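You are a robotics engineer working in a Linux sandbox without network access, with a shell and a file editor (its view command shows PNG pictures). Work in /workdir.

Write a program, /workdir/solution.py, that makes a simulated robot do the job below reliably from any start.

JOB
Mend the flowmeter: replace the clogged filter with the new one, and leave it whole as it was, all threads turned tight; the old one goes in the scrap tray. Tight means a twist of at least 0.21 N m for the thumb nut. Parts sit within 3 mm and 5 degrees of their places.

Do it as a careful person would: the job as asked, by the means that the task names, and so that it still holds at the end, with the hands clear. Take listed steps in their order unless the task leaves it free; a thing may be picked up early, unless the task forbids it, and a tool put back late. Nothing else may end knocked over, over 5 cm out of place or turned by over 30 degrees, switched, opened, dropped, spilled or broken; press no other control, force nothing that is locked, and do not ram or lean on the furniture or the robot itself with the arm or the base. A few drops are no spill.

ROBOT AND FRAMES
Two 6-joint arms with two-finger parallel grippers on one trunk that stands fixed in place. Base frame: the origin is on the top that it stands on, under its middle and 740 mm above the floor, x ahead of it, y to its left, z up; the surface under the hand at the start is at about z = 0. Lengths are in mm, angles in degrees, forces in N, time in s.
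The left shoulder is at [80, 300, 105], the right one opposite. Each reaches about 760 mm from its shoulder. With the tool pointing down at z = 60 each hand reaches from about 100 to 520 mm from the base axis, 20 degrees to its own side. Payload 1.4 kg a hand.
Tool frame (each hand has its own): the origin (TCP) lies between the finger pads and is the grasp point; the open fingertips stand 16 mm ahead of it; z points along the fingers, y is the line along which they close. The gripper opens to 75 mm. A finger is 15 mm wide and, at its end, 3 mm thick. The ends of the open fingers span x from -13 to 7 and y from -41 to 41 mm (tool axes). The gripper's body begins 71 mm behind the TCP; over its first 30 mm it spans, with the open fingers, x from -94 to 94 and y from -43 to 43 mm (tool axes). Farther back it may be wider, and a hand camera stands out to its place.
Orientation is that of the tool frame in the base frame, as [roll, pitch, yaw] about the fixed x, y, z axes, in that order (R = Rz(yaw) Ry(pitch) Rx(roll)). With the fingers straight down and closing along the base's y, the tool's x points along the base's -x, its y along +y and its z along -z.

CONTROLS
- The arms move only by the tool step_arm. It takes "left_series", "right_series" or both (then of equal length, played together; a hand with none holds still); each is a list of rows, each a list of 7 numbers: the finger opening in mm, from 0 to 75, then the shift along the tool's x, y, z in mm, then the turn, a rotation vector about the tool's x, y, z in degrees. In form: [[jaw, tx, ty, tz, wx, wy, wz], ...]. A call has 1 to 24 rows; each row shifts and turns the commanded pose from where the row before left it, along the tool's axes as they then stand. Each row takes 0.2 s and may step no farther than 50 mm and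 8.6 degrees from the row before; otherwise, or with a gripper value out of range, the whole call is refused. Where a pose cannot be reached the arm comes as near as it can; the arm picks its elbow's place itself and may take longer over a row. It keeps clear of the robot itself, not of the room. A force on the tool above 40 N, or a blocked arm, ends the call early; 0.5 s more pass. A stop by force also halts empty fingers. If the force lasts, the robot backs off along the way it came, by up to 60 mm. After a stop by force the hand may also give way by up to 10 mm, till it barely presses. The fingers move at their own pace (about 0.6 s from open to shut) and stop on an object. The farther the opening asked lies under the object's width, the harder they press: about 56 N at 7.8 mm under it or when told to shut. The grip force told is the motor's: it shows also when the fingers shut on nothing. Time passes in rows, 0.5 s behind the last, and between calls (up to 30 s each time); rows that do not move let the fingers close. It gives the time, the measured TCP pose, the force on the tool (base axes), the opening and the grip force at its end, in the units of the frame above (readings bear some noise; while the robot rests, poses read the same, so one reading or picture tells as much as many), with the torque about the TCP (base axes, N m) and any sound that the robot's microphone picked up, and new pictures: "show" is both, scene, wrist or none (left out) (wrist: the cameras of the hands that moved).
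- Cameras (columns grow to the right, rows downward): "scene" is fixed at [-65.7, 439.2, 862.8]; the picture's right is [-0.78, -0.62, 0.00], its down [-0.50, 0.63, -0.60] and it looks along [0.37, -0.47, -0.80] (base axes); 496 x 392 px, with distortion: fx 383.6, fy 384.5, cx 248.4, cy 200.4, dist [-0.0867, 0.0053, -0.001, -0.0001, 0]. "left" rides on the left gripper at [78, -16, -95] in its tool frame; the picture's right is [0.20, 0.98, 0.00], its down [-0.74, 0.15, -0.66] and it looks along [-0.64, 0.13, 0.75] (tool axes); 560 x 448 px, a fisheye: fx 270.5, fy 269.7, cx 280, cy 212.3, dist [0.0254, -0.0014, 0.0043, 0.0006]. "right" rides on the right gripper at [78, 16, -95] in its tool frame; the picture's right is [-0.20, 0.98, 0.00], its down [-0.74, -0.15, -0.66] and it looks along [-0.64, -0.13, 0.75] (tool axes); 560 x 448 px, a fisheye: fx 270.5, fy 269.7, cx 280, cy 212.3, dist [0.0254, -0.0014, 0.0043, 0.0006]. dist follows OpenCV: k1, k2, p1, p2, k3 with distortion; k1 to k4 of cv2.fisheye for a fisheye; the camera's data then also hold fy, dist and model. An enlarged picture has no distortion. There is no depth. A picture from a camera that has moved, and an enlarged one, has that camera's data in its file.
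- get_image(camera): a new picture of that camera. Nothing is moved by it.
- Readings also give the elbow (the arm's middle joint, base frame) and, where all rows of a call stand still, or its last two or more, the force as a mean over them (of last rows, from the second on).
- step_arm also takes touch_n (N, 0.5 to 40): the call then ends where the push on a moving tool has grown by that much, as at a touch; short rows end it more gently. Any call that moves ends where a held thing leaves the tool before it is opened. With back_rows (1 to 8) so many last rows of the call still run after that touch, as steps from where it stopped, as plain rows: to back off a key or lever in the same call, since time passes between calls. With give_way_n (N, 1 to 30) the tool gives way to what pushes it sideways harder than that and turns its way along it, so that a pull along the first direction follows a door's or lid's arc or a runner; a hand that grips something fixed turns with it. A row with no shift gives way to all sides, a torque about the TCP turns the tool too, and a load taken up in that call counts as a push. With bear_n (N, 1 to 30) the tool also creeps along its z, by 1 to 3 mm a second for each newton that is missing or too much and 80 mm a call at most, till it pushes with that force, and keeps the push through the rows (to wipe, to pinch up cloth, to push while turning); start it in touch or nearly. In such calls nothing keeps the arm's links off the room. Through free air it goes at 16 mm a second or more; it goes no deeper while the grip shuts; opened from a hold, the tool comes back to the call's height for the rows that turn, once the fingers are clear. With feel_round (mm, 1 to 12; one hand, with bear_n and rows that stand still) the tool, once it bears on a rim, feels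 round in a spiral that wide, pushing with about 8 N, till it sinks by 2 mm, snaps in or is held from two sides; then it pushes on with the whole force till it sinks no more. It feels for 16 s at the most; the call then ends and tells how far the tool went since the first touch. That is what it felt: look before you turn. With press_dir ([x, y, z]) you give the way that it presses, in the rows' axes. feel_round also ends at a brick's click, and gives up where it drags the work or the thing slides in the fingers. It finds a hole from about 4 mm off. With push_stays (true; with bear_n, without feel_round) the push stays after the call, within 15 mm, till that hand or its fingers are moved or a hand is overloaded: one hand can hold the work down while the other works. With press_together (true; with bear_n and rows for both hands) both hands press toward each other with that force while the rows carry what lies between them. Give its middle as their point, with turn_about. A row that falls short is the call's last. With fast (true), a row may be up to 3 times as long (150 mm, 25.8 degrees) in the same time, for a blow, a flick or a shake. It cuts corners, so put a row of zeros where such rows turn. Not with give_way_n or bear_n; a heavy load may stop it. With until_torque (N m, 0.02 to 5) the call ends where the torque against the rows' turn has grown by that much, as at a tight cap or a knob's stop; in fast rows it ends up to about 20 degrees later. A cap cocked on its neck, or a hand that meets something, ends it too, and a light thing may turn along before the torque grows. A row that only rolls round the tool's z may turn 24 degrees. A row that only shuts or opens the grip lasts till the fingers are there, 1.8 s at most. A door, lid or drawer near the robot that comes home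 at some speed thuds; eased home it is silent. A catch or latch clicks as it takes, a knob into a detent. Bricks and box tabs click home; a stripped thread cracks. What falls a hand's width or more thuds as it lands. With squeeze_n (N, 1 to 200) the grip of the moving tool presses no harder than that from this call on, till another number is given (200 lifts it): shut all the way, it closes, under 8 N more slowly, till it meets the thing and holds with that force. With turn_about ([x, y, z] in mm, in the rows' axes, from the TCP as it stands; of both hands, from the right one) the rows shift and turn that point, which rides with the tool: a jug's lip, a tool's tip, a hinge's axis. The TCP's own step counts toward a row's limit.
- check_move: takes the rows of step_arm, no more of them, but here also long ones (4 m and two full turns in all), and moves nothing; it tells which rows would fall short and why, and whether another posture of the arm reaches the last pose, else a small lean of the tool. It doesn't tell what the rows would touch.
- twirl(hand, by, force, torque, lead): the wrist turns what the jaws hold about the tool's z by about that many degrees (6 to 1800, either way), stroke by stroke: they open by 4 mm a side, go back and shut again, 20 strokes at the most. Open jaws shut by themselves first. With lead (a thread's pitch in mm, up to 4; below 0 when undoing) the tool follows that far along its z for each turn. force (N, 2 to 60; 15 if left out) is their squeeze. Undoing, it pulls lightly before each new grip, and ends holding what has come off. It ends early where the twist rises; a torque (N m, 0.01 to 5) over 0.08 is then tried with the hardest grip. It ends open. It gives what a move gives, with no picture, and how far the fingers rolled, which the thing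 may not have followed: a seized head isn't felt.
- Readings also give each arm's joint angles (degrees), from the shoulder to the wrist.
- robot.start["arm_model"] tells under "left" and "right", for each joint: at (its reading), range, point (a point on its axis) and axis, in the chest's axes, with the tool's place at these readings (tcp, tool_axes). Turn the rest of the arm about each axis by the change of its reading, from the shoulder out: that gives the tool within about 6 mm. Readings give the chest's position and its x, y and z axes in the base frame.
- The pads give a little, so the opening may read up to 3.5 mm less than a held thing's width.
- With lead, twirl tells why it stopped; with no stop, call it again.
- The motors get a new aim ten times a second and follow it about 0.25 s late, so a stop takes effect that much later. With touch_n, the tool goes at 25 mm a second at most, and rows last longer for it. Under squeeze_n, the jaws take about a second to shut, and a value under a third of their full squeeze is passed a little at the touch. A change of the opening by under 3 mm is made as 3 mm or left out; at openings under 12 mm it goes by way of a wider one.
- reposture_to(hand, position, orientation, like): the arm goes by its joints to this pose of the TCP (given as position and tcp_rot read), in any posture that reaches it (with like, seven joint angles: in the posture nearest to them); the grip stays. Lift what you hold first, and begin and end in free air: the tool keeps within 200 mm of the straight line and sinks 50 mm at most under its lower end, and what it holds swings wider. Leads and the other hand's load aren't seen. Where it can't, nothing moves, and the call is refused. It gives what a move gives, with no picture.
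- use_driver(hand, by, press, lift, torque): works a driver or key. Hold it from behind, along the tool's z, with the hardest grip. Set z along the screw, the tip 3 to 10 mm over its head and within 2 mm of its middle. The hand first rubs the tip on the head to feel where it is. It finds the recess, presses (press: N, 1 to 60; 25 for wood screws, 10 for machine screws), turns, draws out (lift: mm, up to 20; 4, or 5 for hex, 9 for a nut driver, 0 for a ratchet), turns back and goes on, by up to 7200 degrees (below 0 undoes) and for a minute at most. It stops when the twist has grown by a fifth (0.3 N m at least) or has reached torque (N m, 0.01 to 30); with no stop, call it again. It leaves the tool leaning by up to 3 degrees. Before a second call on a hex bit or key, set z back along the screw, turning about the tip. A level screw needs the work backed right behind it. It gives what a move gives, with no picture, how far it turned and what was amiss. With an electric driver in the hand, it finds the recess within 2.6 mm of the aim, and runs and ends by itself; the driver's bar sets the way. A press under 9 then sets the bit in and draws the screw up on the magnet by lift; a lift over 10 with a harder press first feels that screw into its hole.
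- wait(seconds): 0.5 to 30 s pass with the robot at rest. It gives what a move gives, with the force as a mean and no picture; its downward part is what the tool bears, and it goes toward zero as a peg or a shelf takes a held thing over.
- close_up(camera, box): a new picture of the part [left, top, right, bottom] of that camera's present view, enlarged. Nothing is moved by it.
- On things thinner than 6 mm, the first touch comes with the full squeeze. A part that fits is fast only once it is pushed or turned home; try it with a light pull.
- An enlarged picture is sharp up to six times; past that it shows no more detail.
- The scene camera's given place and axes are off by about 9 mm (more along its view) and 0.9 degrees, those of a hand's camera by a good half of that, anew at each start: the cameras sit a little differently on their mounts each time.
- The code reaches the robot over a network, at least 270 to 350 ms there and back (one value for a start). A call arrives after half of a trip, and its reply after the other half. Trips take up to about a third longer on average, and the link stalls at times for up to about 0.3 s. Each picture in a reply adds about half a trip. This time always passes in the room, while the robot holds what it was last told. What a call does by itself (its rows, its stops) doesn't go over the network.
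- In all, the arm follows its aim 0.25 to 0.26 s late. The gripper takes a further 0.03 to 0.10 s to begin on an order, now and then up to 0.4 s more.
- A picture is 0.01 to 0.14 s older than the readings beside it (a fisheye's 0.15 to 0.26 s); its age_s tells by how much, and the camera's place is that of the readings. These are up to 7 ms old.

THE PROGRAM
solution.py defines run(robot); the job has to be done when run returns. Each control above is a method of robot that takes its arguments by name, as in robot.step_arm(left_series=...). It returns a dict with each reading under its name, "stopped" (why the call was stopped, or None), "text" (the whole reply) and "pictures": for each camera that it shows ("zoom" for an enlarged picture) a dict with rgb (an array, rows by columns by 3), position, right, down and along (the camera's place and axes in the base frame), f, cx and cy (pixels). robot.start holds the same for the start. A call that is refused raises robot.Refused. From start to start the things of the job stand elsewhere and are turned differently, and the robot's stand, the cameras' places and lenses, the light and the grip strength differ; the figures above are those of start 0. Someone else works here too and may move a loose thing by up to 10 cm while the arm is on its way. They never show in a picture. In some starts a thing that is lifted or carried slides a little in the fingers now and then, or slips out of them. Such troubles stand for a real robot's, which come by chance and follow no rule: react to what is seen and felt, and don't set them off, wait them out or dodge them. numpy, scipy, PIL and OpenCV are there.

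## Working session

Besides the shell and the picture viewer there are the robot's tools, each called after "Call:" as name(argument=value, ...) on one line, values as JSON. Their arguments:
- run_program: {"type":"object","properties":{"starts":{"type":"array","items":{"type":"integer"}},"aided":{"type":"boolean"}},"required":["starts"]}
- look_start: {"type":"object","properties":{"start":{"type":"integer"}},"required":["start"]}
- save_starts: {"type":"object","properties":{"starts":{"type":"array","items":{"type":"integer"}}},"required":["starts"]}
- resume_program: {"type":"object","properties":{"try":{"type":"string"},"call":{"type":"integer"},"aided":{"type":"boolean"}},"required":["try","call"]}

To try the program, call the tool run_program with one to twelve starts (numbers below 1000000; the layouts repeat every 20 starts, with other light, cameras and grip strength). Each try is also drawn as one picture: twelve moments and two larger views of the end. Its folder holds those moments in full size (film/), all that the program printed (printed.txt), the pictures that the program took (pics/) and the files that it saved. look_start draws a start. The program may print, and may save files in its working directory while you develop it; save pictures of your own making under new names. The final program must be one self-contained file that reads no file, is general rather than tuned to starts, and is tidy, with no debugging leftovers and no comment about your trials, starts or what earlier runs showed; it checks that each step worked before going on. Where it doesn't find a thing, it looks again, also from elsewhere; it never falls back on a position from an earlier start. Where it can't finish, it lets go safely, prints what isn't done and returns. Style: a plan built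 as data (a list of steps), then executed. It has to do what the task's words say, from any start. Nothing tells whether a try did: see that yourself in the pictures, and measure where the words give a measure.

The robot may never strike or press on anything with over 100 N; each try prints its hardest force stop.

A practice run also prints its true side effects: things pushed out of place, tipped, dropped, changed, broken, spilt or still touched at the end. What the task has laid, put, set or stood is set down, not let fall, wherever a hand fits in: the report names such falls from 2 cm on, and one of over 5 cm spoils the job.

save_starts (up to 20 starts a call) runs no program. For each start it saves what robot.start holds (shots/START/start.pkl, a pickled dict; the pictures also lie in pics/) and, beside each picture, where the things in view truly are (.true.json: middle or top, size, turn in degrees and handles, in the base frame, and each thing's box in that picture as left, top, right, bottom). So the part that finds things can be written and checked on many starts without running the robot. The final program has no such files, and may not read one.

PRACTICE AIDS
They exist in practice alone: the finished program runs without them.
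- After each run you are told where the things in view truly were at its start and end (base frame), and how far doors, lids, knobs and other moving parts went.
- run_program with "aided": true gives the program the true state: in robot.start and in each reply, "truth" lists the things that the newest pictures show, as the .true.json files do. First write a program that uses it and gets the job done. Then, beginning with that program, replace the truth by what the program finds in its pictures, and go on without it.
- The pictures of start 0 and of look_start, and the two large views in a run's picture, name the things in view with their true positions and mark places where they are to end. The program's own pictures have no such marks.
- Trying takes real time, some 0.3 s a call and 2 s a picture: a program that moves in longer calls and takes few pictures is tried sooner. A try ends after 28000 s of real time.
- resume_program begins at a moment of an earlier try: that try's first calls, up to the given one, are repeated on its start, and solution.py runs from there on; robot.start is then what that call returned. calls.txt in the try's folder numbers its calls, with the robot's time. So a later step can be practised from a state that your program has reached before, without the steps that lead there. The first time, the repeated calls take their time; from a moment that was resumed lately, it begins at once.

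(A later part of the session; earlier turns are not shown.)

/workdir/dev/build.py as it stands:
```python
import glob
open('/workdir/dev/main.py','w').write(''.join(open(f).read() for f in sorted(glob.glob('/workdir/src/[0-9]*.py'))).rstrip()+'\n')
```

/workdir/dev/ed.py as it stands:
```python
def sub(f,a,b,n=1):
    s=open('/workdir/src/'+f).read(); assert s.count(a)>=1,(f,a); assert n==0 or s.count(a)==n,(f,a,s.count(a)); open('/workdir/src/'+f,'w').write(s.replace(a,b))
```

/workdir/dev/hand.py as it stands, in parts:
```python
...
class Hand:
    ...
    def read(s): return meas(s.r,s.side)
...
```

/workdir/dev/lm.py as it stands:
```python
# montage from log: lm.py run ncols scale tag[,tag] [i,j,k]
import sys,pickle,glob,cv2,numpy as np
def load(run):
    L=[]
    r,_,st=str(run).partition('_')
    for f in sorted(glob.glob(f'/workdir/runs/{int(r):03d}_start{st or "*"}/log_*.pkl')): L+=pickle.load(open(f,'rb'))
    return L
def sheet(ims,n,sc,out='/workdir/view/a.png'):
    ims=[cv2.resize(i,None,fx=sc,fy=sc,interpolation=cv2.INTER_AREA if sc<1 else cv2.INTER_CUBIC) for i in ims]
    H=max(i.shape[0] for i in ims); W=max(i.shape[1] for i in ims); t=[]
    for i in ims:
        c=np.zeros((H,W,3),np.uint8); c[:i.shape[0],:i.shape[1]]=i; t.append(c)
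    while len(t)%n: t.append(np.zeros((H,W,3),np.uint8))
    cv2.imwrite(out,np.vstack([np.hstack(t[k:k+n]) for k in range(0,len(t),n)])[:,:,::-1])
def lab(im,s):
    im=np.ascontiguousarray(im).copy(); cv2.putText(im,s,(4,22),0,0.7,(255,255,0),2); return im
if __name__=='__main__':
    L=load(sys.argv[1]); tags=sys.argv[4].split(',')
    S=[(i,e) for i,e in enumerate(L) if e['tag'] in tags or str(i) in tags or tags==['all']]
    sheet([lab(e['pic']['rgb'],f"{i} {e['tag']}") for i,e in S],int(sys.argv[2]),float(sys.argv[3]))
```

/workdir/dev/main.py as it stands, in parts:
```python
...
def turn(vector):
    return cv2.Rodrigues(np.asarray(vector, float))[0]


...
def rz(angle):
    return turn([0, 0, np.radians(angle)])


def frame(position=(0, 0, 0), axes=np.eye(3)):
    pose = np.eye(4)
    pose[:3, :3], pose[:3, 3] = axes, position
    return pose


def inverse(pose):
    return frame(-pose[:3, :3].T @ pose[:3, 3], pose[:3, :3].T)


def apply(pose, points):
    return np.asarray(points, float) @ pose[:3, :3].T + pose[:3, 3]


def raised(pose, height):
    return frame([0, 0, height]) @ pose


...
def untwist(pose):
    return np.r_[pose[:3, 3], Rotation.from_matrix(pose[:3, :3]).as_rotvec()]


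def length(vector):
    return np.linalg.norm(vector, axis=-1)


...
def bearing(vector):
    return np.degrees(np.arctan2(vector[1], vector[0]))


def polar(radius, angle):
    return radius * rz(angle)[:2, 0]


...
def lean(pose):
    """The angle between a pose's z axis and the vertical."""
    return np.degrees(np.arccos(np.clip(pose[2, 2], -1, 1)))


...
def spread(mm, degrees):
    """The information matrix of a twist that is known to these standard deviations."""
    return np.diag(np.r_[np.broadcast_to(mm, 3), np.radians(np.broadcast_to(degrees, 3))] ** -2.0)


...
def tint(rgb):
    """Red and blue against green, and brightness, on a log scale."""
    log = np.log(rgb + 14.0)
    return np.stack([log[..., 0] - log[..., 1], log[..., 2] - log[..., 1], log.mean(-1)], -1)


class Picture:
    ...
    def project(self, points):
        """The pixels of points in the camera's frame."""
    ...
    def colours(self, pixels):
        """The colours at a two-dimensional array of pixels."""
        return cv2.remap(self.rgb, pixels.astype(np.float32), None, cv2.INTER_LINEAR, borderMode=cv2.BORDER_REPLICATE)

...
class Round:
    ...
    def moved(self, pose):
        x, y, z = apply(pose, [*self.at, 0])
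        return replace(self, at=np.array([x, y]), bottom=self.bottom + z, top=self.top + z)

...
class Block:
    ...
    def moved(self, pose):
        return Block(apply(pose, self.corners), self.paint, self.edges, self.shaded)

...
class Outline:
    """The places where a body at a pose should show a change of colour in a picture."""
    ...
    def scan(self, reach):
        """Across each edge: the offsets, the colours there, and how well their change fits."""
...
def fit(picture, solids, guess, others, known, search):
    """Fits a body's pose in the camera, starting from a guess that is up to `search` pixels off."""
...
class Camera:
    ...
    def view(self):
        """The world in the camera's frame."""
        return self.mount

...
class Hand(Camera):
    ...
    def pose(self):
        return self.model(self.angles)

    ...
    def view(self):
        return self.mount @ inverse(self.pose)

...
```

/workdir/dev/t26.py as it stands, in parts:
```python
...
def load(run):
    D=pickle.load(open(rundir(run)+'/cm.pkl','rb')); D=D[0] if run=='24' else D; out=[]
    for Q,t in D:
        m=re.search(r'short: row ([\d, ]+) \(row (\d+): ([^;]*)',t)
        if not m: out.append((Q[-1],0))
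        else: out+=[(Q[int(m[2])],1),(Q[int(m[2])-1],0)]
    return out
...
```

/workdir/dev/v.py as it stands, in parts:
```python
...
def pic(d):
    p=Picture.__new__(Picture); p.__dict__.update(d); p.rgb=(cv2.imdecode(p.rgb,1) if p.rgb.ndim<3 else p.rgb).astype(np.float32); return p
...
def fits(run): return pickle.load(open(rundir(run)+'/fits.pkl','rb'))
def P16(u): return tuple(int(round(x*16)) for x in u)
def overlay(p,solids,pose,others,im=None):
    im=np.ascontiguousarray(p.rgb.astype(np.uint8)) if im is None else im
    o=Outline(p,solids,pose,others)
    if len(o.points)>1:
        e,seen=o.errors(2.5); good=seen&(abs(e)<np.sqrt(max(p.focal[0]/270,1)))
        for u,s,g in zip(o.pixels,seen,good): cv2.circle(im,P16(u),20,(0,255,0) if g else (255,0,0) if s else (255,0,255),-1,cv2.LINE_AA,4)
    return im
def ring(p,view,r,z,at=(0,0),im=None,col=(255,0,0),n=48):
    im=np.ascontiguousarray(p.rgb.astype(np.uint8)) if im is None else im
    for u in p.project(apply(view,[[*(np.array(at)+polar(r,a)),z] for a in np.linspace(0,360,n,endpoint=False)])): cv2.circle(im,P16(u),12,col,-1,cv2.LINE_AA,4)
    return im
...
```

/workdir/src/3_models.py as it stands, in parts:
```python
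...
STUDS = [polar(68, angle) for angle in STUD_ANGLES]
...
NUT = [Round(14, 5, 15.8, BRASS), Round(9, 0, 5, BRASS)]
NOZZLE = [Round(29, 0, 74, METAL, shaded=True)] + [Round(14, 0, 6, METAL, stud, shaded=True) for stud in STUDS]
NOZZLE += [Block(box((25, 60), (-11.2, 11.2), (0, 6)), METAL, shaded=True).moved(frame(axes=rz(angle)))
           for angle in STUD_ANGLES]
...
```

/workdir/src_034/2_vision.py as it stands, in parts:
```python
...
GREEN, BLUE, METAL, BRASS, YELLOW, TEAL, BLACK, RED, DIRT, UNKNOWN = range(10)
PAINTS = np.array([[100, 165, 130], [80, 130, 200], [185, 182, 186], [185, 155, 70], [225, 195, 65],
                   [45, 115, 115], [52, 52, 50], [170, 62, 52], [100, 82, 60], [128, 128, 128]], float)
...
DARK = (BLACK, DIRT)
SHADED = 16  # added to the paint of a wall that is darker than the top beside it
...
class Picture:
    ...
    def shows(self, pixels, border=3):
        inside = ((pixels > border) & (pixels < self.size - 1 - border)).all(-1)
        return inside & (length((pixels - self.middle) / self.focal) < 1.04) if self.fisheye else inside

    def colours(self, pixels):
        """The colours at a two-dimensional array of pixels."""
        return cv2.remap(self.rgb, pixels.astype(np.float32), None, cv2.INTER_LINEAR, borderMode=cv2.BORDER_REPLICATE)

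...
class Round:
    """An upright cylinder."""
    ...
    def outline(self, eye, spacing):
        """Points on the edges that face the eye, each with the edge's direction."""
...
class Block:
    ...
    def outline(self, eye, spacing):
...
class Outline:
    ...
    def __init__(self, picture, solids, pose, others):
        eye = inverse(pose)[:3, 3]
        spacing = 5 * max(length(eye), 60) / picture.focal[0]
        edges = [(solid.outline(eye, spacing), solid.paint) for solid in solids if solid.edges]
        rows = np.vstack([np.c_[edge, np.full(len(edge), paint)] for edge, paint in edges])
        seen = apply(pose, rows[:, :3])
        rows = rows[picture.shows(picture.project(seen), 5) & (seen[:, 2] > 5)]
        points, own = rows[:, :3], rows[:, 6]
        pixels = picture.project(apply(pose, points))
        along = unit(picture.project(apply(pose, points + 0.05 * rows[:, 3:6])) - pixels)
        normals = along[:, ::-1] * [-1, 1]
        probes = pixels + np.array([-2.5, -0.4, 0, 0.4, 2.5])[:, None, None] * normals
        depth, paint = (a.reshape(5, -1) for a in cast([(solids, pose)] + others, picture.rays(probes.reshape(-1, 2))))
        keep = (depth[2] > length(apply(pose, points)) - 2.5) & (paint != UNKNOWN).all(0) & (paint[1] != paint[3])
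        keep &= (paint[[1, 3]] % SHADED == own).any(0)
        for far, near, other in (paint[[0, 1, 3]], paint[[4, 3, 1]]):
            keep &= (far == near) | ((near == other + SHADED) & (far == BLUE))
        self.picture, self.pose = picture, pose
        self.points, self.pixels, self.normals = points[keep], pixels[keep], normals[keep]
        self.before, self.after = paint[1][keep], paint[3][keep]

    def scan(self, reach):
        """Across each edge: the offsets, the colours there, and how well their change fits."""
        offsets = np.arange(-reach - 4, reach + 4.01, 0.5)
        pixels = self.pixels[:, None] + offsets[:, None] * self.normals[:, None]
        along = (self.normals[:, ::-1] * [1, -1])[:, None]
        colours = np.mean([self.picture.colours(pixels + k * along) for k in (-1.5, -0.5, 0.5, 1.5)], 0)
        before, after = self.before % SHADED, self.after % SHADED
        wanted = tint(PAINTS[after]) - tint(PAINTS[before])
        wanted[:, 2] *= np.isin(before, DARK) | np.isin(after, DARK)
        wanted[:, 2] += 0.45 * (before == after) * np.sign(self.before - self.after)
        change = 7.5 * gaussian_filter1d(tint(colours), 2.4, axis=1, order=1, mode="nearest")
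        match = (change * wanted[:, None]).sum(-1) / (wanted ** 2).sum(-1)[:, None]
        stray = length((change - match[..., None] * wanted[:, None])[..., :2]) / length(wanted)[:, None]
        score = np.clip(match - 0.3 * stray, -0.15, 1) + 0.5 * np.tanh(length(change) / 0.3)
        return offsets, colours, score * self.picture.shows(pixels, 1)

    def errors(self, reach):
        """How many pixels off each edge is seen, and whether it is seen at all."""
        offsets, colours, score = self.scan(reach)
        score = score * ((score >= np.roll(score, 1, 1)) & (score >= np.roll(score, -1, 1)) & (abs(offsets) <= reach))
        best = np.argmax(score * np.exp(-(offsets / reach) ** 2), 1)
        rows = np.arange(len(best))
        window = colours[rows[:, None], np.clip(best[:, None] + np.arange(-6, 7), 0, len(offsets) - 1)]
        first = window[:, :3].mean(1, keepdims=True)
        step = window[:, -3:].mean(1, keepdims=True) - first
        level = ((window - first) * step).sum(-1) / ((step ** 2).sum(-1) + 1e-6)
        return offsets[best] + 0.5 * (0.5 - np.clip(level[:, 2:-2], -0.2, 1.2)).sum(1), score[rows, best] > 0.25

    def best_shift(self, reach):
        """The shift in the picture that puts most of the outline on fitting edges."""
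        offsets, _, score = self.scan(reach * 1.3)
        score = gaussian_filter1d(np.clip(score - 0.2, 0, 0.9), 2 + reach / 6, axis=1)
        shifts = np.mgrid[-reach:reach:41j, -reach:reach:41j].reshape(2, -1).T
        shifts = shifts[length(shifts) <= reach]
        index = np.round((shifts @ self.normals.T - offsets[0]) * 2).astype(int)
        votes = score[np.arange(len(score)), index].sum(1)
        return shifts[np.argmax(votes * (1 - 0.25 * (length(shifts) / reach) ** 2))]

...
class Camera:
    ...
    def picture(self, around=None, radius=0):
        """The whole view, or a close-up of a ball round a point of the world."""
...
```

View /workdir/view/a.png

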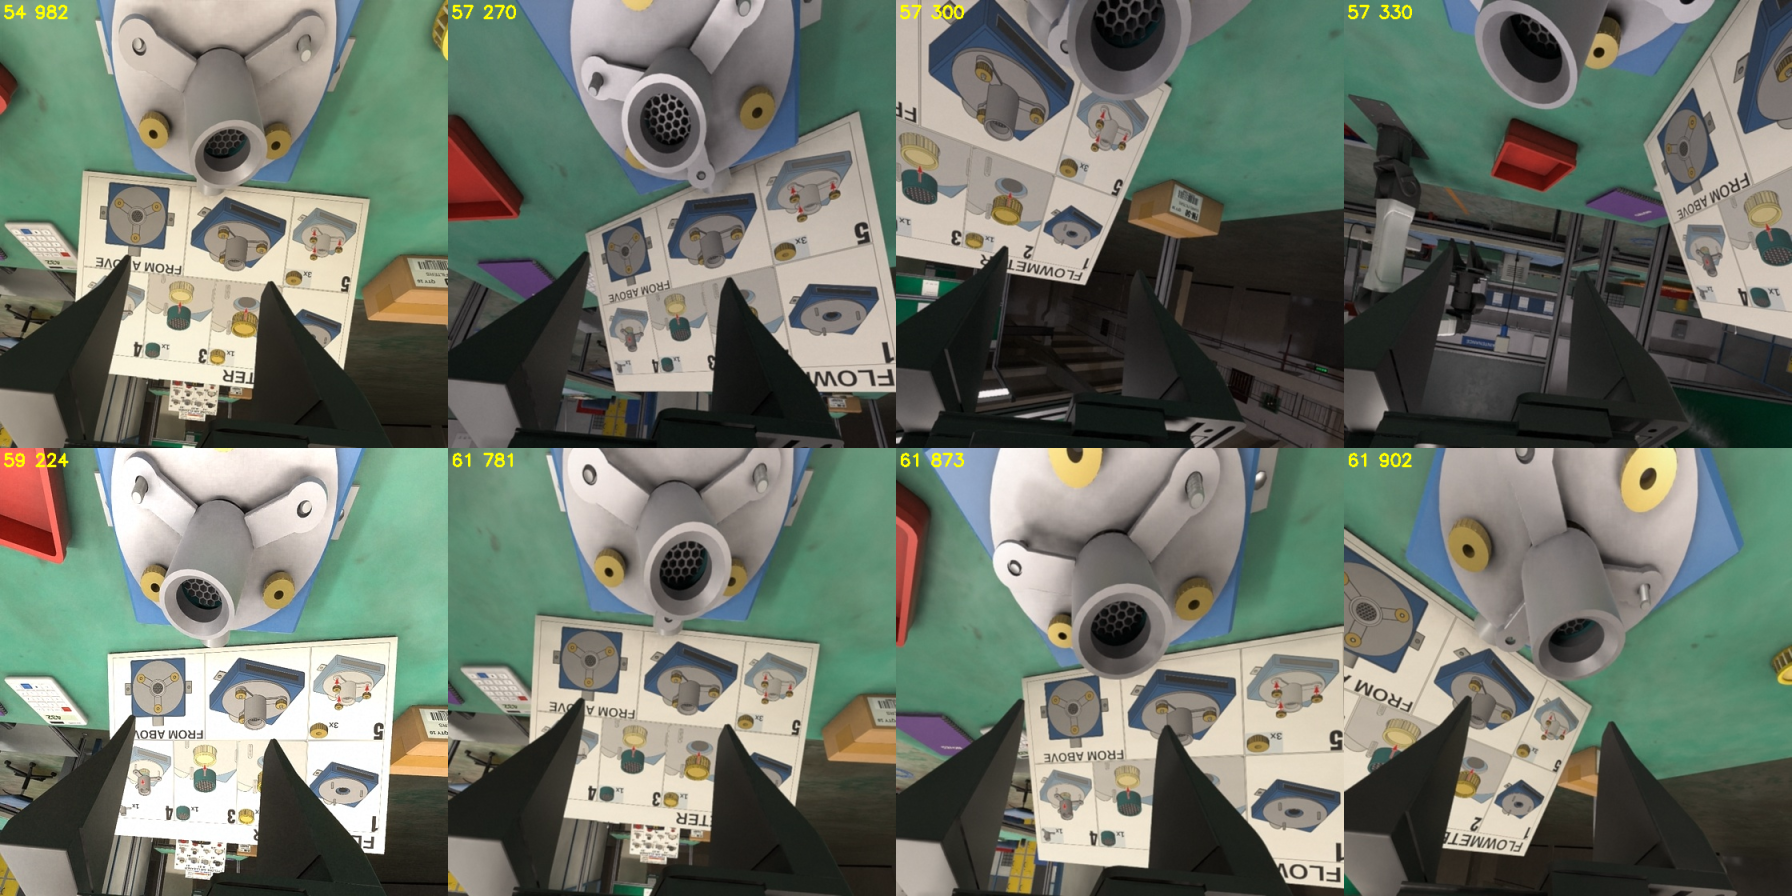

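```bash
cd /workdir; cat > dev/t42.py <<'E'
import sys; sys.path.insert(0,'/workdir/dev')
from v import *
import time
def promise(o,reach):
    if len(o.points)<12: return 0
    offsets, _, score = o.scan(reach * 1.3)
    score = gaussian_filter1d(np.clip(score - 0.2, 0, 0.9), 2 + reach / 6, axis=1)
    shifts = np.mgrid[-reach:reach:41j, -reach:reach:41j].reshape(2, -1).T
    shifts = shifts[length(shifts) <= reach]
    index = np.round((shifts @ o.normals.T - offsets[0]) * 2).astype(int)
    votes = score[np.arange(len(score)), index].sum(1)
    return (votes * (1 - 0.25 * (length(shifts) / reach) ** 2)).max()/np.sqrt(len(o.points))
K=pickle.load(open('/tmp/cocked.pkl','rb')); ims=[]
LE=[np.eye(3)]+[turn(np.r_[polar(np.radians(a),d),0]) for a,n in ((14,6),(30,10)) for d in np.arange(n)*360/n]
for k,e in K.items():
    if k[1] in (300,330): continue
    p=pic(e['pic']); view=e['others'][-1][1]; g=inverse(view)@e['guess']; g[2,3]=56; t=time.time()
    S=[(z,i,y,view@raised(g,z)@frame(axes=L@rz(y))) for z in (-20,0,20,40) for i,L in enumerate(LE) for y in (-20,0,20)]
    pr=[promise(Outline(p,e['solids'],s[3],e['others']),50) for s in S]; t1=time.time()
    R=[]
    for n in np.argsort(pr)[::-1][:16]:
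        f=fit(p,e['solids'],S[n][3],e['others'],spread([15,15,15],[10,10,15]),50); R.append(f)
    b=max(R,key=lambda f:f.merit); P=inverse(view)@b.pose
    f2=fit(p,e['solids'],b.pose,e['others'],spread([15,15,15],[10,10,15]),20); P2=inverse(view)@f2.pose
    print(k,'t %.1f %.1f'%(t1-t,time.time()-t1),np.array([f.share for f in R]),P[:3,3],'lean %.1f'%lean(P),'|',P2[:3,3],'%.1f %.2f'%(lean(P2),f2.share))
    ims.append(lab(overlay(p,e['solids'],f2.pose,e['others'])[:260],'%.2f'%f2.share))
sheet(ims,3,0.9)
E
python3 dev/t42.py
```

```text
(54, 982) t 4.2 2.9 [0.53 0.31 0.53 0.38 0.36 0.28 0.44 0.36 0.26 0.39 0.3  0.27 0.26 0.27 0.24 0.21] [-2.6   0.87 66.12] lean 12.1 | [-2.58  0.85 66.07] 12.2 0.54
(57, 270) t 3.3 2.4 [0.45 0.53 0.51 0.4  0.43 0.33 0.35 0.55 0.5  0.23 0.22 0.26 0.27 0.44 0.42 0.29] [ 0.11  0.45 58.59] lean 1.8 | [ 0.09  0.47 58.62] 1.8 0.51
(59, 224) t 3.5 2.8 [0.59 0.34 0.63 0.55 0.5  0.52 0.41 0.35 0.31 0.36 0.3  0.43 0.29 0.31 0.24 0.28] [-2.83  0.21 65.61] lean 11.7 | [-2.69  0.27 65.22] 11.8 0.63
(61, 781) t 3.5 2.6 [0.41 0.45 0.47 0.42 0.28 0.28 0.41 0.4  0.46 0.49 0.25 0.39 0.26 0.29 0.27 0.18] [ 1.42  1.6  65.33] lean 7.6 | [ 1.7   2.54 58.6 ] 8.3 0.48
(61, 873) t 4.4 3.7 [0.35 0.45 0.32 0.45 0.3  0.31 0.26 0.25 0.53 0.53 0.25 0.25 0.3  0.36 0.3  0.24] [-2.56 -1.59 63.87] lean 13.6 | [-2.25 -1.88 63.78] 13.1 0.51
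(61, 902) t 4.5 3.1 [0.26 0.38 0.21 0.22 0.28 0.28 0.58 0.3  0.2  0.25 0.3  0.25 0.23 0.26 0.22 0.34] [-0.68  0.35 73.43] lean 12.1 | [-0.68  0.34 73.44] 12.1 0.58
```

View /workdir/view/a.png

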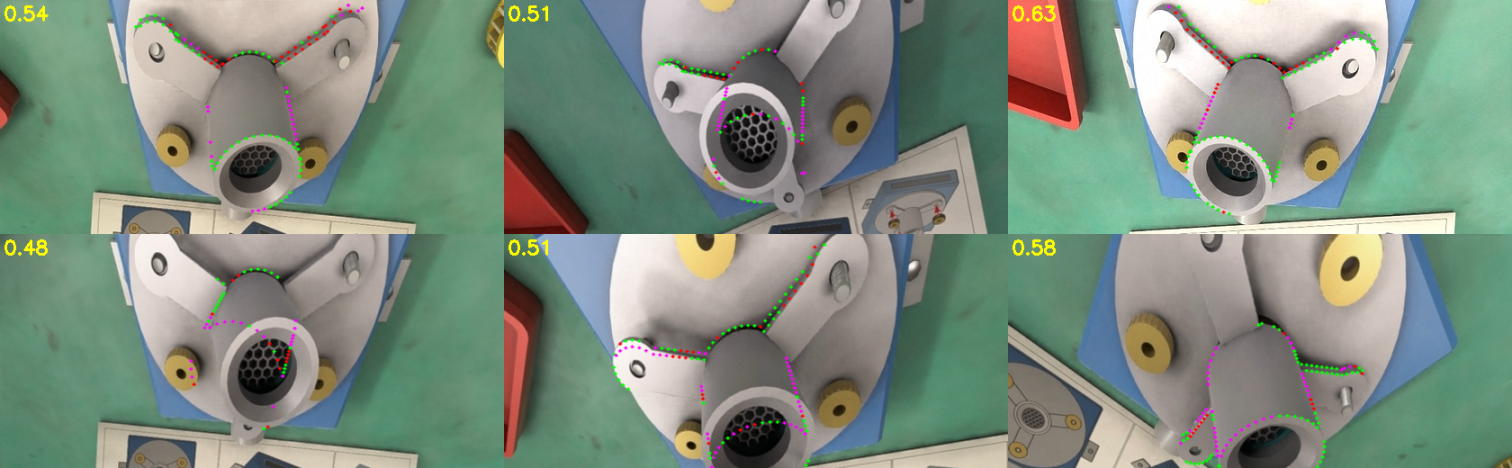

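```bash
cd /workdir; cat > dev/t43.py <<'E'
import sys; sys.path.insert(0,'/workdir/dev')
from v import *
out=[]; ims=[]
for r in ('33_40','33_41','33_42','33_44','33_45','33_46','33_48','33_50'):
    F=fits(r); L=[e for e in F if e['who'] in('<genexpr>','check_hold') and len(e['solids'])==7 and e['fit'].share>0.7]
    out+=L
    for e in L[:1]+L[-3:-2]:
        p=pic(e['pic']); P=e['fit'].pose
        R=np.arange(16,33,0.5); pts=[[(*polar(x,a),74) for x in R] for a in range(0,360,10)]
        l=tint(p.colours(p.project(apply(P,pts))))[...,2]; print(r,np.round(np.median(l-l[:,22:23],0)*100).astype(int)[8:])
        c=p.project(apply(P,[0,0,74])); im=ring(p,P,25,74,n=24); h=110
        ims.append(cv2.getRectSubPix(im,(2*h,2*h),tuple(map(float,c))))
    del F
pickle.dump(out,open('/tmp/nozzles.pkl','wb')); print(len(out),R[8:])
sheet(ims,8,0.9)
E
python3 dev/t43.py
```

```text
33_40 [-39 -40 -41 -39 -38 -38 -37 -37 -36 -36 -14   0   0   0   0   0   0   1 -12 -30 -38 -38 -37 -38 -38 -38]
33_40 [16 14 14 15 13 11 12 12  9  6  6  3  2  0  0  0 -2 -1 -1 -1 -2 -1 -1 -2 -2 -1]
33_41 [-70 -72 -67 -66 -64 -63 -61 -56 -56 -59 -21   0   1   0   0   0   0   1  -7 -23 -17 -19 -21 -20 -20 -20]
33_41 [-29 -29 -28 -26 -20 -16 -18 -20  -8  -4   0   2   1   1   0  -2  -3  -1   2   0   0   0  -1  -1   0   0]
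33_42 [-46 -45 -43 -42 -42 -40 -40 -39 -32 -26 -13  -3   0   0   0   0   0  -4 -16 -33 -42 -40 -43 -44 -43 -43]
33_42 [-63 -62 -61 -54 -54 -55 -53 -47 -41 -32 -16  -3   0   0   0  -1  -1  -2  -5  -9 -11 -12 -13 -14 -15 -14]
33_44 [-51 -49 -46 -46 -44 -45 -45 -43 -44 -43 -20   2   0   0   0   0   0   2 -13 -45 -44 -43 -40 -40 -40 -43]
33_44 [-75 -74 -69 -65 -64 -63 -63 -53 -53 -50 -26   2   2   0   0  -1  -4  -2  -2  -5  -7  -7  -8  -6  -5  -4]
33_45 [-47 -46 -46 -45 -44 -42 -44 -45 -41 -39 -16   0   0   0   0   0   0   0 -14 -32 -42 -44 -45 -44 -44 -44]
33_45 [ 0  1  3  2  3  2  1  2  0 -1  1  1  0  1  0  0 -2  3  4  4  3  4  5  4  4  2]
33_46 [-50 -50 -50 -49 -48 -48 -47 -45 -45 -47 -18   1   1   0   0   0   0   2 -15 -42 -47 -45 -44 -44 -44 -45]
33_46 [-71 -72 -73 -68 -58 -56 -53 -53 -46 -44 -21   2   2   1   0  -1  -2  -3  -7 -13 -15 -21 -18 -18 -23 -25]
33_48 [-51 -50 -51 -50 -48 -45 -47 -43 -40 -34 -15  -2   0   0   0   0   0  -1 -19 -48 -59 -58 -58 -58 -58 -58]
33_48 [-74 -66 -59 -57 -55 -56 -52 -52 -52 -40 -19  -1   0   0   0  -1  -2   0   1   2   2   0  -2  -2  -4  -3]
33_50 [-43 -41 -41 -40 -38 -36 -35 -33 -33 -30 -14  -3   0   0   0   0   0  -1  -8 -16 -18 -19 -19 -19 -18 -15]
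33_50 [-17 -13 -13 -14 -15 -17 -16 -15 -16 -13  -6  -2   0   0   0   0   0   2   1   3   3   3   3   2   2   3]
90 [20.  20.5 21.  21.5 22.  22.5 23.  23.5 24.  24.5 25.  25.5 26.  26.5 27.  27.5 28.  28.5 29.  29.5 30.  30.5 31.  31.5 32.  32.5]
```

View /workdir/view/a.png

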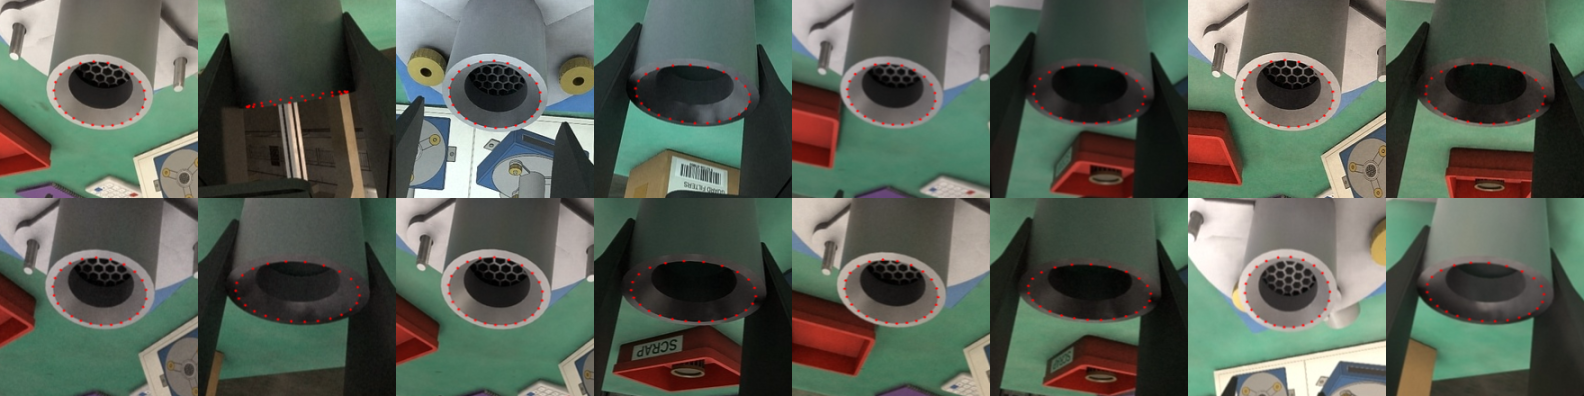

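```bash
cd /workdir; cat > /tmp/e.py <<'E'
import sys; sys.path.insert(0,'/workdir/dev')
from ed import sub
sub('2_vision.py','edges = [(solid.outline(eye, spacing), solid.paint) for','edges = [(solid.outline(eye, spacing), solid.paint % SHADED) for')
sub('3_models.py','''NOZZLE = [Round(29, 0, 74, METAL, shaded=True)] + [Round(14, 0, 6, METAL, stud, shaded=True) for stud in STUDS]
''','''NOZZLE = [Round(29, 0, 74, METAL, shaded=True), Round(25, 70, 74.02, METAL + SHADED)]
NOZZLE += [Round(14, 0, 6, METAL, stud, shaded=True) for stud in STUDS]
''')
E
python3 /tmp/e.py; python3 dev/build.py; sed -i "s/e\['solids'\]/NOZZLE/g" dev/t42.py; python3 dev/t42.py; cat > dev/t44.py <<'E'
import sys; sys.path.insert(0,'/workdir/dev')
from v import *
R={}
for e in pickle.load(open('/tmp/nozzles.pkl','rb')):
    f=fit(pic(e['pic']),NOZZLE,e['guess'],e['others'],e['known'],e['search']); d=untwist(inverse(e['fit'].pose)@f.pose)
    R.setdefault(e['who'],[]).append([e['fit'].share,f.share,f.count/e['fit'].count,*abs(d[:3]),*np.degrees(abs(d[3:]))])
for k,v in R.items(): print(k,len(v),np.mean(v,0),np.min(v,0)[:2],np.max(v,0)[3:])
E
python3 dev/t44.py
```

```text
(54, 982) t 5.2 3.0 [0.43 0.37 0.35 0.26 0.36 0.31 0.33 0.35 0.39 0.36 0.33 0.32 0.3  0.49 0.32 0.29] [-2.59 -1.26 60.64] lean 18.5 | [-2.85 -0.7  63.13] 17.7 0.45
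(57, 270) t 4.1 2.7 [0.42 0.36 0.39 0.33 0.29 0.37 0.3  0.42 0.4  0.39 0.41 0.34 0.34 0.34 0.41 0.29] [ 0.09  0.34 59.04] lean 1.5 | [-0.3   0.28 58.15] 3.1 0.43
(59, 224) t 4.5 3.1 [0.7  0.64 0.22 0.39 0.31 0.34 0.51 0.42 0.36 0.29 0.28 0.58 0.55 0.63 0.65 0.25] [-3.15  0.67 66.15] lean 12.0 | [-3.16  0.68 66.16] 12.0 0.71
(61, 781) t 4.3 3.3 [0.38 0.31 0.32 0.35 0.42 0.35 0.35 0.18 0.39 0.2  0.3  0.22 0.31 0.3  0.17 0.24] [-1.72  2.08 75.51] lean 7.2 | [-2.57  2.56 74.91] 6.4 0.35
(61, 873) t 5.8 3.7 [0.34 0.4  0.43 0.27 0.31 0.41 0.23 0.4  0.27 0.36 0.32 0.26 0.32 0.33 0.25 0.21] [-1.86 -2.9  62.12] lean 13.8 | [-1.81 -2.89 62.35] 13.8 0.42
(61, 902) t 4.8 3.4 [0.29 0.32 0.23 0.21 0.57 0.35 0.25 0.23 0.17 0.3  0.37 0.25 0.25 0.21 0.17 0.17] [-0.61  0.42 73.28] lean 12.2 | [-0.61  0.41 73.28] 12.2 0.57
<genexpr> 51 [0.87 0.85 1.22 0.04 0.03 0.12 0.03 0.07 0.02] [0.74 0.67] [0.15 0.26 1.16 0.11 1.05 0.1 ]
check_hold 39 [0.84 0.83 1.16 0.03 0.01 0.04 0.04 0.06 0.02] [0.74 0.7 ] [0.06 0.04 0.13 0.13 0.17 0.05]
```

View /workdir/view/a.png

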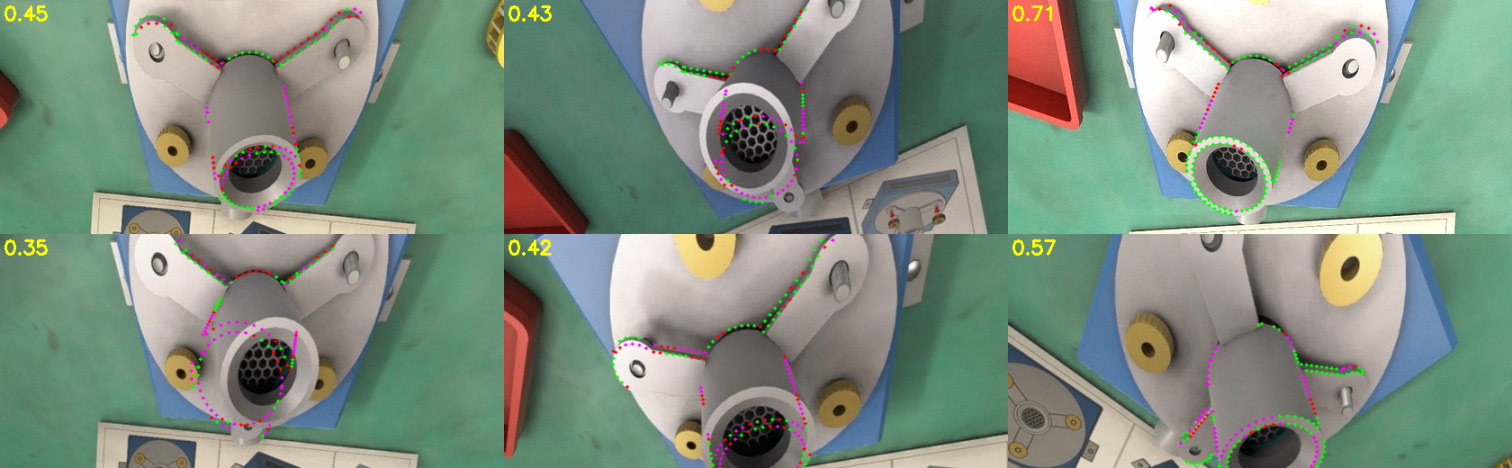

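```bash
cd /workdir; cat > dev/t45.py <<'E'
import sys; sys.path.insert(0,'/workdir/dev')
from v import *
import time
K=pickle.load(open('/tmp/cocked.pkl','rb')); ims=[]
LE=[np.eye(3)]+[turn(np.r_[polar(np.radians(18),d),0]) for d in range(0,360,60)]
MOUTH=[replace(NOZZLE[0],bottom=float(sys.argv[1])),NOZZLE[1]]
for k,e in K.items():
    if k[1] in (300,330): continue
    p=pic(e['pic']); view=e['others'][-1][1]; g=inverse(view)@e['guess']; g[2,3]=56; t=time.time()
    top=frame([0,0,74]); sh=lambda S:[s.moved(inverse(top)) for s in S]
    S=[view@raised(g,z)@top@frame(axes=L) for z in (-15,5,25) for L in LE]
    R=[fit(p,sh(MOUTH),s,e['others'],spread([15,15,15],[10,10,1]),60) for s in S]; t1=time.time()
    b=max(R,key=lambda f:f.merit); P=inverse(view)@b.pose@inverse(top)
    R2=[fit(p,sh(NOZZLE),b.pose@frame(axes=rz(y)),e['others'],spread([1,1,3],[4,4,6]),6) for y in range(-60,60,6)]
    f2=max(R2,key=lambda f:f.merit); P2=inverse(view)@f2.pose@inverse(top)
    print(k,'t %.1f %.1f'%(t1-t,time.time()-t1),np.sort([f.share for f in R])[::-1][:8],P[:3,3],'lean %.1f'%lean(P),'|',P2[:3,3],'%.1f yaw %.1f %.2f'%(lean(P2),bearing(P2[:,0]),f2.share))
    ims.append(lab(overlay(p,sh(NOZZLE),f2.pose,e['others'])[:260],'%.2f'%f2.share))
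sheet(ims,3,0.9)
E
python3 dev/t45.py 0; python3 dev/t45.py 40; grep "inlet nozzle" runs/034_start{54,57,59,61}/*.txt | grep -i "tilt" | tail -0
```

```text
(54, 982) t 2.7 1.9 [0.35 0.31 0.28 0.28 0.27 0.26 0.26 0.26] [35.71 21.75 94.66] lean 21.0 | [36.59 21.65 92.3 ] 20.8 yaw -24.9 0.30
(57, 270) t 2.7 1.7 [0.7  0.59 0.44 0.44 0.41 0.4  0.39 0.39] [-0.59  0.17 65.5 ] lean 9.9 | [-0.61  0.17 65.55] 9.9 yaw -0.7 0.68
(59, 224) t 2.6 1.4 [0.59 0.35 0.29 0.28 0.28 0.27 0.27 0.26] [-0.53  1.39 61.83] lean 14.8 | [-0.51  1.45 61.78] 14.9 yaw 5.3 0.55
(61, 781) t 2.2 1.4 [0.38 0.36 0.32 0.3  0.3  0.29 0.28 0.28] [-3.85  2.47 72.52] lean 6.5 | [-3.6   2.95 72.15] 6.7 yaw 5.4 0.39
(61, 873) t 2.7 1.6 [0.4  0.38 0.38 0.35 0.35 0.35 0.35 0.31] [ 20.4  -22.42  57.61] lean 24.8 | [ 20.91 -23.33  58.59] 26.0 yaw -13.4 0.40
(61, 902) t 2.7 2.0 [0.25 0.24 0.23 0.21 0.2  0.2  0.19 0.18] [ -9.13 -11.4   82.97] lean 17.0 | [ -6.41 -10.82  82.03] 17.3 yaw -5.2 0.30
(54, 982) t 2.3 1.6 [0.44 0.34 0.3  0.28 0.27 0.25 0.25 0.24] [-9.94  4.78 75.74] lean 11.4 | [-7.97  5.31 74.87] 10.3 yaw 5.0 0.45
(57, 270) t 2.3 1.6 [0.84 0.67 0.66 0.65 0.49 0.49 0.42 0.4 ] [ 1.3  -0.84 64.78] lean 11.0 | [ 1.2  -0.3  65.03] 11.0 yaw -0.0 0.72
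(59, 224) t 2.5 1.8 [0.78 0.61 0.39 0.32 0.31 0.3  0.3  0.3 ] [-0.48  0.39 64.42] lean 11.3 | [-0.85  0.74 64.81] 11.6 yaw 0.8 0.79
(61, 781) t 2.4 1.7 [0.42 0.4  0.39 0.35 0.34 0.34 0.3  0.27] [11.24  5.89 70.86] lean 12.3 | [10.31  5.09 70.43] 12.8 yaw 43.5 0.27
(61, 873) t 2.7 1.7 [0.46 0.45 0.44 0.41 0.37 0.37 0.37 0.36] [25.2   1.39 59.53] lean 17.4 | [23.16  1.57 59.74] 16.1 yaw 3.3 0.44
(61, 902) t 2.6 1.9 [0.37 0.28 0.26 0.24 0.22 0.22 0.22 0.22] [-1.2   5.51 67.48] lean 10.9 | [-2.25  5.39 67.86] 10.8 yaw 0.5 0.36
```

View /workdir/view/a.png

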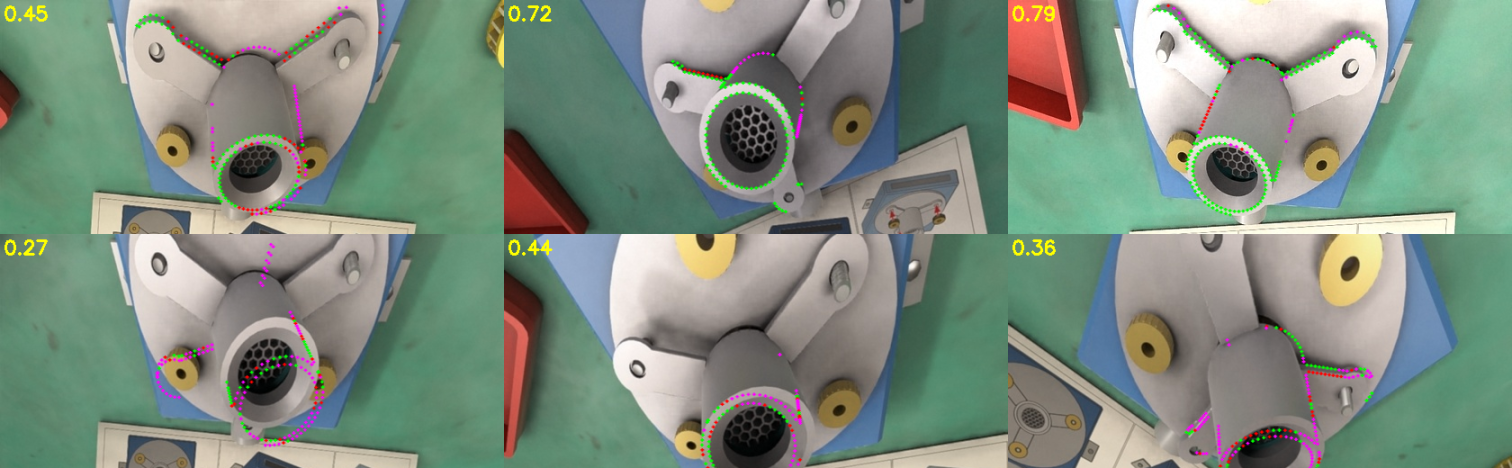

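```bash
cd /workdir; cat > /tmp/e.py <<'E'
import sys; sys.path.insert(0,'/workdir/dev')
from ed import sub
s=open('/workdir/src/2_vision.py').read()
a=s.index('    def scan(self, reach):'); b=s.index('        score = score * ((score >= np.roll')
s=s[:a]+'''    def score(self, change):
        """How well the changes of tint in each row fit the edge of that row."""
        before, after = self.before % SHADED, self.after % SHADED
        wanted = tint(PAINTS[after]) - tint(PAINTS[before])
        wanted[:, 2] *= np.isin(before, DARK) | np.isin(after, DARK)
        wanted[:, 2] += 0.45 * (before == after) * np.sign(self.before - self.after)
        match = (change * wanted[:, None]).sum(-1) / (wanted ** 2).sum(-1)[:, None]
        stray = length((change - match[..., None] * wanted[:, None])[..., :2]) / length(wanted)[:, None]
        return np.clip(match - 0.3 * stray, -0.15, 1) + 0.5 * np.tanh(length(change) / 0.3)

    def errors(self, reach):
        """How many pixels off each edge is seen, and whether it is seen at all."""
        offsets = np.arange(-reach - 4, reach + 4.01, 0.5)
        pixels = self.pixels[:, None] + offsets[:, None] * self.normals[:, None]
        along = (self.normals[:, ::-1] * [1, -1])[:, None]
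        colours = np.mean([self.picture.colours(pixels + k * along) for k in (-1.5, -0.5, 0.5, 1.5)], 0)
        score = self.score(7.5 * gaussian_filter1d(tint(colours), 2.4, axis=1, order=1, mode="nearest"))
        score *= self.picture.shows(pixels, 1)
'''+s[b:]
a=s.index('        offsets, _, score = self.scan(reach * 1.3)'); b=s.index('        return shifts[np.argmax(votes')
s=s[:a]+'''        shifts = np.mgrid[-reach:reach:41j, -reach:reach:41j].reshape(2, -1).T
        shifts, blur = shifts[length(shifts) <= reach], 1 + reach / 25
        pixels, across = self.pixels[:, None] + shifts, 1.3 * blur * self.normals[:, None]
        change = tint(self.picture.colours(pixels + across, blur)) - tint(self.picture.colours(pixels - across, blur))
        votes = (np.clip(self.score(1.25 * change) - 0.2, 0, 0.9) * self.picture.shows(pixels, 1)).sum(0)
'''+s[b:]
open('/workdir/src/2_vision.py','w').write(s)
sub('2_vision.py','''    def colours(self, pixels):
        """The colours at a two-dimensional array of pixels."""
        return cv2.remap(self.rgb, pixels''','''    def colours(self, pixels, blur=0):
        """The colours at a two-dimensional array of pixels."""
        rgb = cv2.GaussianBlur(self.rgb, (0, 0), blur) if blur else self.rgb
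        return cv2.remap(rgb, pixels''')
E
python3 /tmp/e.py; python3 dev/build.py; python3 dev/t45.py 0; python3 dev/t45.py 40
```

```text
(54, 982) t 2.9 1.5 [0.6  0.59 0.45 0.43 0.42 0.41 0.38 0.37] [-2.98  0.24 67.39] lean 12.5 | [-1.74  0.48 66.5 ] 12.0 yaw 0.5 0.57
(57, 270) t 3.0 1.5 [0.72 0.71 0.69 0.57 0.5  0.5  0.48 0.43] [-0.42 -2.16 64.59] lean 9.7 | [-0.31 -1.33 64.95] 9.9 yaw 0.4 0.65
(59, 224) t 2.9 1.5 [0.8  0.79 0.79 0.79 0.78 0.78 0.77 0.57] [-0.56  0.89 64.65] lean 11.6 | [-0.85  0.74 64.81] 11.6 yaw 0.8 0.78
(61, 781) t 3.0 1.6 [0.67 0.65 0.58 0.5  0.48 0.43 0.41 0.35] [-0.39  0.29 72.36] lean 12.3 | [-0.47  0.33 72.45] 12.2 yaw -0.7 0.65
(61, 873) t 3.7 2.1 [0.78 0.47 0.47 0.44 0.41 0.35 0.35 0.33] [-0.59 -0.11 72.8 ] lean 12.5 | [-0.83 -0.19 72.87] 12.5 yaw 0.8 0.81
(61, 902) t 3.9 1.8 [0.52 0.52 0.4  0.31 0.3  0.27 0.25 0.25] [-0.59  0.59 73.15] lean 12.1 | [-0.59  0.42 73.25] 12.2 yaw 0.9 0.57
(54, 982) t 2.9 1.5 [0.61 0.49 0.48 0.47 0.45 0.44 0.4  0.39] [-0.24  0.2  65.47] lean 11.8 | [-0.63 -0.14 65.83] 12.1 yaw -0.3 0.63
(57, 270) t 2.7 1.6 [0.85 0.84 0.8  0.67 0.65 0.51 0.47 0.45] [ 0.78 -1.19 64.79] lean 10.6 | [ 1.19 -0.28 65.04] 11.0 yaw -0.0 0.73
(59, 224) t 2.9 1.5 [0.78 0.78 0.77 0.77 0.77 0.77 0.62 0.56] [-0.42  0.38 64.37] lean 11.3 | [-0.85  0.74 64.8 ] 11.6 yaw 0.8 0.78
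(61, 781) t 2.8 1.5 [0.67 0.61 0.44 0.43 0.41 0.41 0.39 0.37] [ 0.1   0.43 72.14] lean 12.4 | [-0.46  0.35 72.43] 12.2 yaw -0.7 0.65
(61, 873) t 3.6 2.1 [0.82 0.46 0.44 0.43 0.41 0.4  0.37 0.36] [-0.21 -0.62 72.69] lean 12.9 | [-0.83 -0.2  72.87] 12.5 yaw 0.8 0.80
(61, 902) t 3.7 2.1 [0.48 0.48 0.48 0.29 0.27 0.27 0.24 0.22] [-0.01  1.06 72.82] lean 12.1 | [-0.58  0.42 73.24] 12.2 yaw 0.9 0.57
```

```bash
cd /workdir; cat > dev/t46.py <<'E'
import sys,time; sys.path.insert(0,'/workdir/dev')
from v import *
from collections import defaultdict
R=defaultdict(list); bad=[]
for r in sys.argv[1:]:
    F=fits(r); last=None
    for i,e in enumerate(F):
        if e['search']<=6 or (e['fit'].share<0.5 and i%3): continue
        t=time.time(); f=fit(pic(e['pic']),e['solids'],e['guess'],e['others'],e['known'],e['search']); o=e['fit']
        d=length(f.pose[:3,3]-o.pose[:3,3]) 
        R[e['who'],len(e['solids']),e['search']>25].append((o.share>0.58,f.share>0.58,o.share>0.58 and f.share<o.share-0.1,f.share>0.58 and f.share>o.share+0.1,time.time()-t))
        if o.share>0.58 and f.share<o.share-0.1: bad.append((r,i,e['who'],len(e['solids']),round(e['search']),round(o.share,2),round(f.share,2),round(d,1)))
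    del F
for k,v in sorted(R.items()): print(k,len(v),np.sum(v,0)[:4].astype(int),'t %.2f'%np.mean(v,0)[4])
for b in bad: print(b)
E
(python3 dev/t46.py 33_40 33_41 33_42 33_43 33_44 33_45 > /tmp/a.txt &  python3 dev/t46.py 33_46 33_47 33_48 33_49 33_50 33_51 34_53 > /tmp/b.txt; wait); cat /tmp/a.txt /tmp/b.txt
```

```text
('<genexpr>', 1, True) 33 [32 31  1  0] t 0.20
('<genexpr>', 2, np.False_) 4 [4 4 0 0] t 0.09
('<genexpr>', 2, np.True_) 379 [353 352   4   0] t 0.24
('<genexpr>', 5, np.False_) 48 [19 21  0  0] t 0.21
('<genexpr>', 5, np.True_) 117 [11 13  0  1] t 0.32
('<genexpr>', 7, np.False_) 40 [40 40  0  0] t 0.20
('<genexpr>', 21, np.False_) 24 [19 17  0  0] t 0.68
('calibrate_mount', 5, False) 9 [9 9 0 0] t 0.13
('calibrate_mount', 5, True) 9 [9 9 0 0] t 0.20
('check_hold', 1, True) 12 [12 12  0  0] t 0.24
('check_hold', 2, True) 109 [109 109   1   0] t 0.26
('check_hold', 7, True) 31 [31 31  0  0] t 0.34
('look_at_meter', 8, False) 3 [1 1 0 0] t 0.13
('look_at_meter', 8, np.True_) 1 [1 1 0 0] t 0.21
('look_at_meter', 19, False) 4 [4 4 0 0] t 0.29
('look_at_meter', 19, np.True_) 2 [2 2 0 0] t 0.42
('look_at_meter', 21, False) 6 [6 6 0 0] t 0.28
('look_at_meter', 21, np.True_) 6 [6 6 0 0] t 0.39
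('33_42', 227, '<genexpr>', 2, 60, np.float64(0.96), np.float64(0.85), np.float64(2.9))
('33_43', 14, '<genexpr>', 1, 58, np.float64(0.65), np.float64(0.49), np.float64(12.2))
('33_43', 108, '<genexpr>', 2, 38, np.float64(0.91), np.float64(0.81), np.float64(1.3))
('33_43', 132, '<genexpr>', 2, 36, np.float64(0.95), np.float64(0.83), np.float64(0.2))
('33_44', 213, '<genexpr>', 2, 36, np.float64(0.96), np.float64(0.85), np.float64(0.1))
('33_45', 105, 'check_hold', 2, 30, np.float64(0.82), np.float64(0.7), np.float64(0.5))
('<genexpr>', 1, np.False_) 2 [0 0 0 0] t 0.08
('<genexpr>', 1, True) 55 [45 43  3  0] t 0.19
('<genexpr>', 2, np.False_) 11 [4 4 0 0] t 0.04
('<genexpr>', 2, True) 527 [427 427   1   0] t 0.24
('<genexpr>', 5, np.False_) 47 [26 24  3  0] t 0.22
('<genexpr>', 5, np.True_) 90 [26 21  3  2] t 0.32
('<genexpr>', 7, np.False_) 50 [47 46  1  0] t 0.20
('<genexpr>', 21, np.False_) 28 [25 25  0  0] t 0.56
('calibrate_mount', 5, False) 12 [12 12  0  0] t 0.14
('calibrate_mount', 5, True) 12 [11 11  0  0] t 0.19
('check_hold', 1, True) 25 [24 24  0  0] t 0.23
('check_hold', 2, True) 135 [132 132   1   0] t 0.26
('check_hold', 7, True) 29 [29 29  0  0] t 0.34
('look_at_meter', 8, False) 3 [3 3 0 0] t 0.14
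('look_at_meter', 8, np.True_) 2 [2 2 0 0] t 0.21
('look_at_meter', 15, False) 1 [1 1 0 0] t 0.32
('look_at_meter', 15, np.True_) 1 [1 1 0 0] t 0.62
('look_at_meter', 19, False) 3 [3 3 0 0] t 0.30
('look_at_meter', 19, np.True_) 2 [2 2 0 0] t 0.38
('look_at_meter', 21, False) 7 [7 7 0 0] t 0.28
('look_at_meter', 21, np.True_) 7 [7 7 0 0] t 0.37
('33_46', 112, '<genexpr>', 5, 34, np.float64(0.62), np.float64(0.52), np.float64(0.1))
('33_46', 124, '<genexpr>', 5, 34, np.float64(0.65), np.float64(0.52), np.float64(0.1))
('33_47', 166, '<genexpr>', 5, 11, np.float64(0.75), np.float64(0.65), np.float64(0.1))
('33_47', 172, '<genexpr>', 1, 60, np.float64(0.65), np.float64(0.41), np.float64(5.9))
('33_48', 120, '<genexpr>', 1, 34, np.float64(0.92), np.float64(0.64), np.float64(6.2))
('33_49', 121, 'check_hold', 2, 30, np.float64(0.88), np.float64(0.66), np.float64(0.5))
('33_49', 159, '<genexpr>', 1, 60, np.float64(0.88), np.float64(0.43), np.float64(10.3))
('33_50', 58, '<genexpr>', 5, 31, np.float64(0.82), np.float64(0.55), np.float64(5.3))
('33_50', 140, '<genexpr>', 2, 38, np.float64(0.94), np.float64(0.81), np.float64(0.9))
('33_51', 23, '<genexpr>', 5, 17, np.float64(0.82), np.float64(0.69), np.float64(0.6))
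('33_51', 166, '<genexpr>', 5, 11, np.float64(0.62), np.float64(0.51), np.float64(0.8))
('34_53', 413, '<genexpr>', 7, 22, np.float64(0.64), np.float64(0.44), np.float64(2.1))
```

```bash
cd /workdir; cat > dev/t47.py <<'E'
import sys,time; sys.path.insert(0,'/workdir/dev')
from v import *
K={}
for r,ids in (('33_43',[14]),('33_47',[172]),('33_48',[120]),('33_49',[159,121]),('33_50',[58]),('34_53',[413]),('33_42',[227])):
    F=fits(r)
    for i in ids: K[r,i]=F[i]
pickle.dump(K,open('/tmp/hard.pkl','wb')); ims=[]
for k,e in K.items():
    p=pic(e['pic']); f=fit(p,e['solids'],e['guess'],e['others'],e['known'],e['search'])
    im=overlay(p,e['solids'],f.pose,e['others'])
    for u in Outline(p,e['solids'],e['guess'],e['others']).pixels: cv2.circle(im,P16(u),14,(255,255,255),-1,cv2.LINE_AA,4)
    ims.append(lab(im,'%s %.2f'%(k,f.share)))
sheet(ims,4,0.75)
E
python3 dev/t47.py
```

```text
(no output)
```

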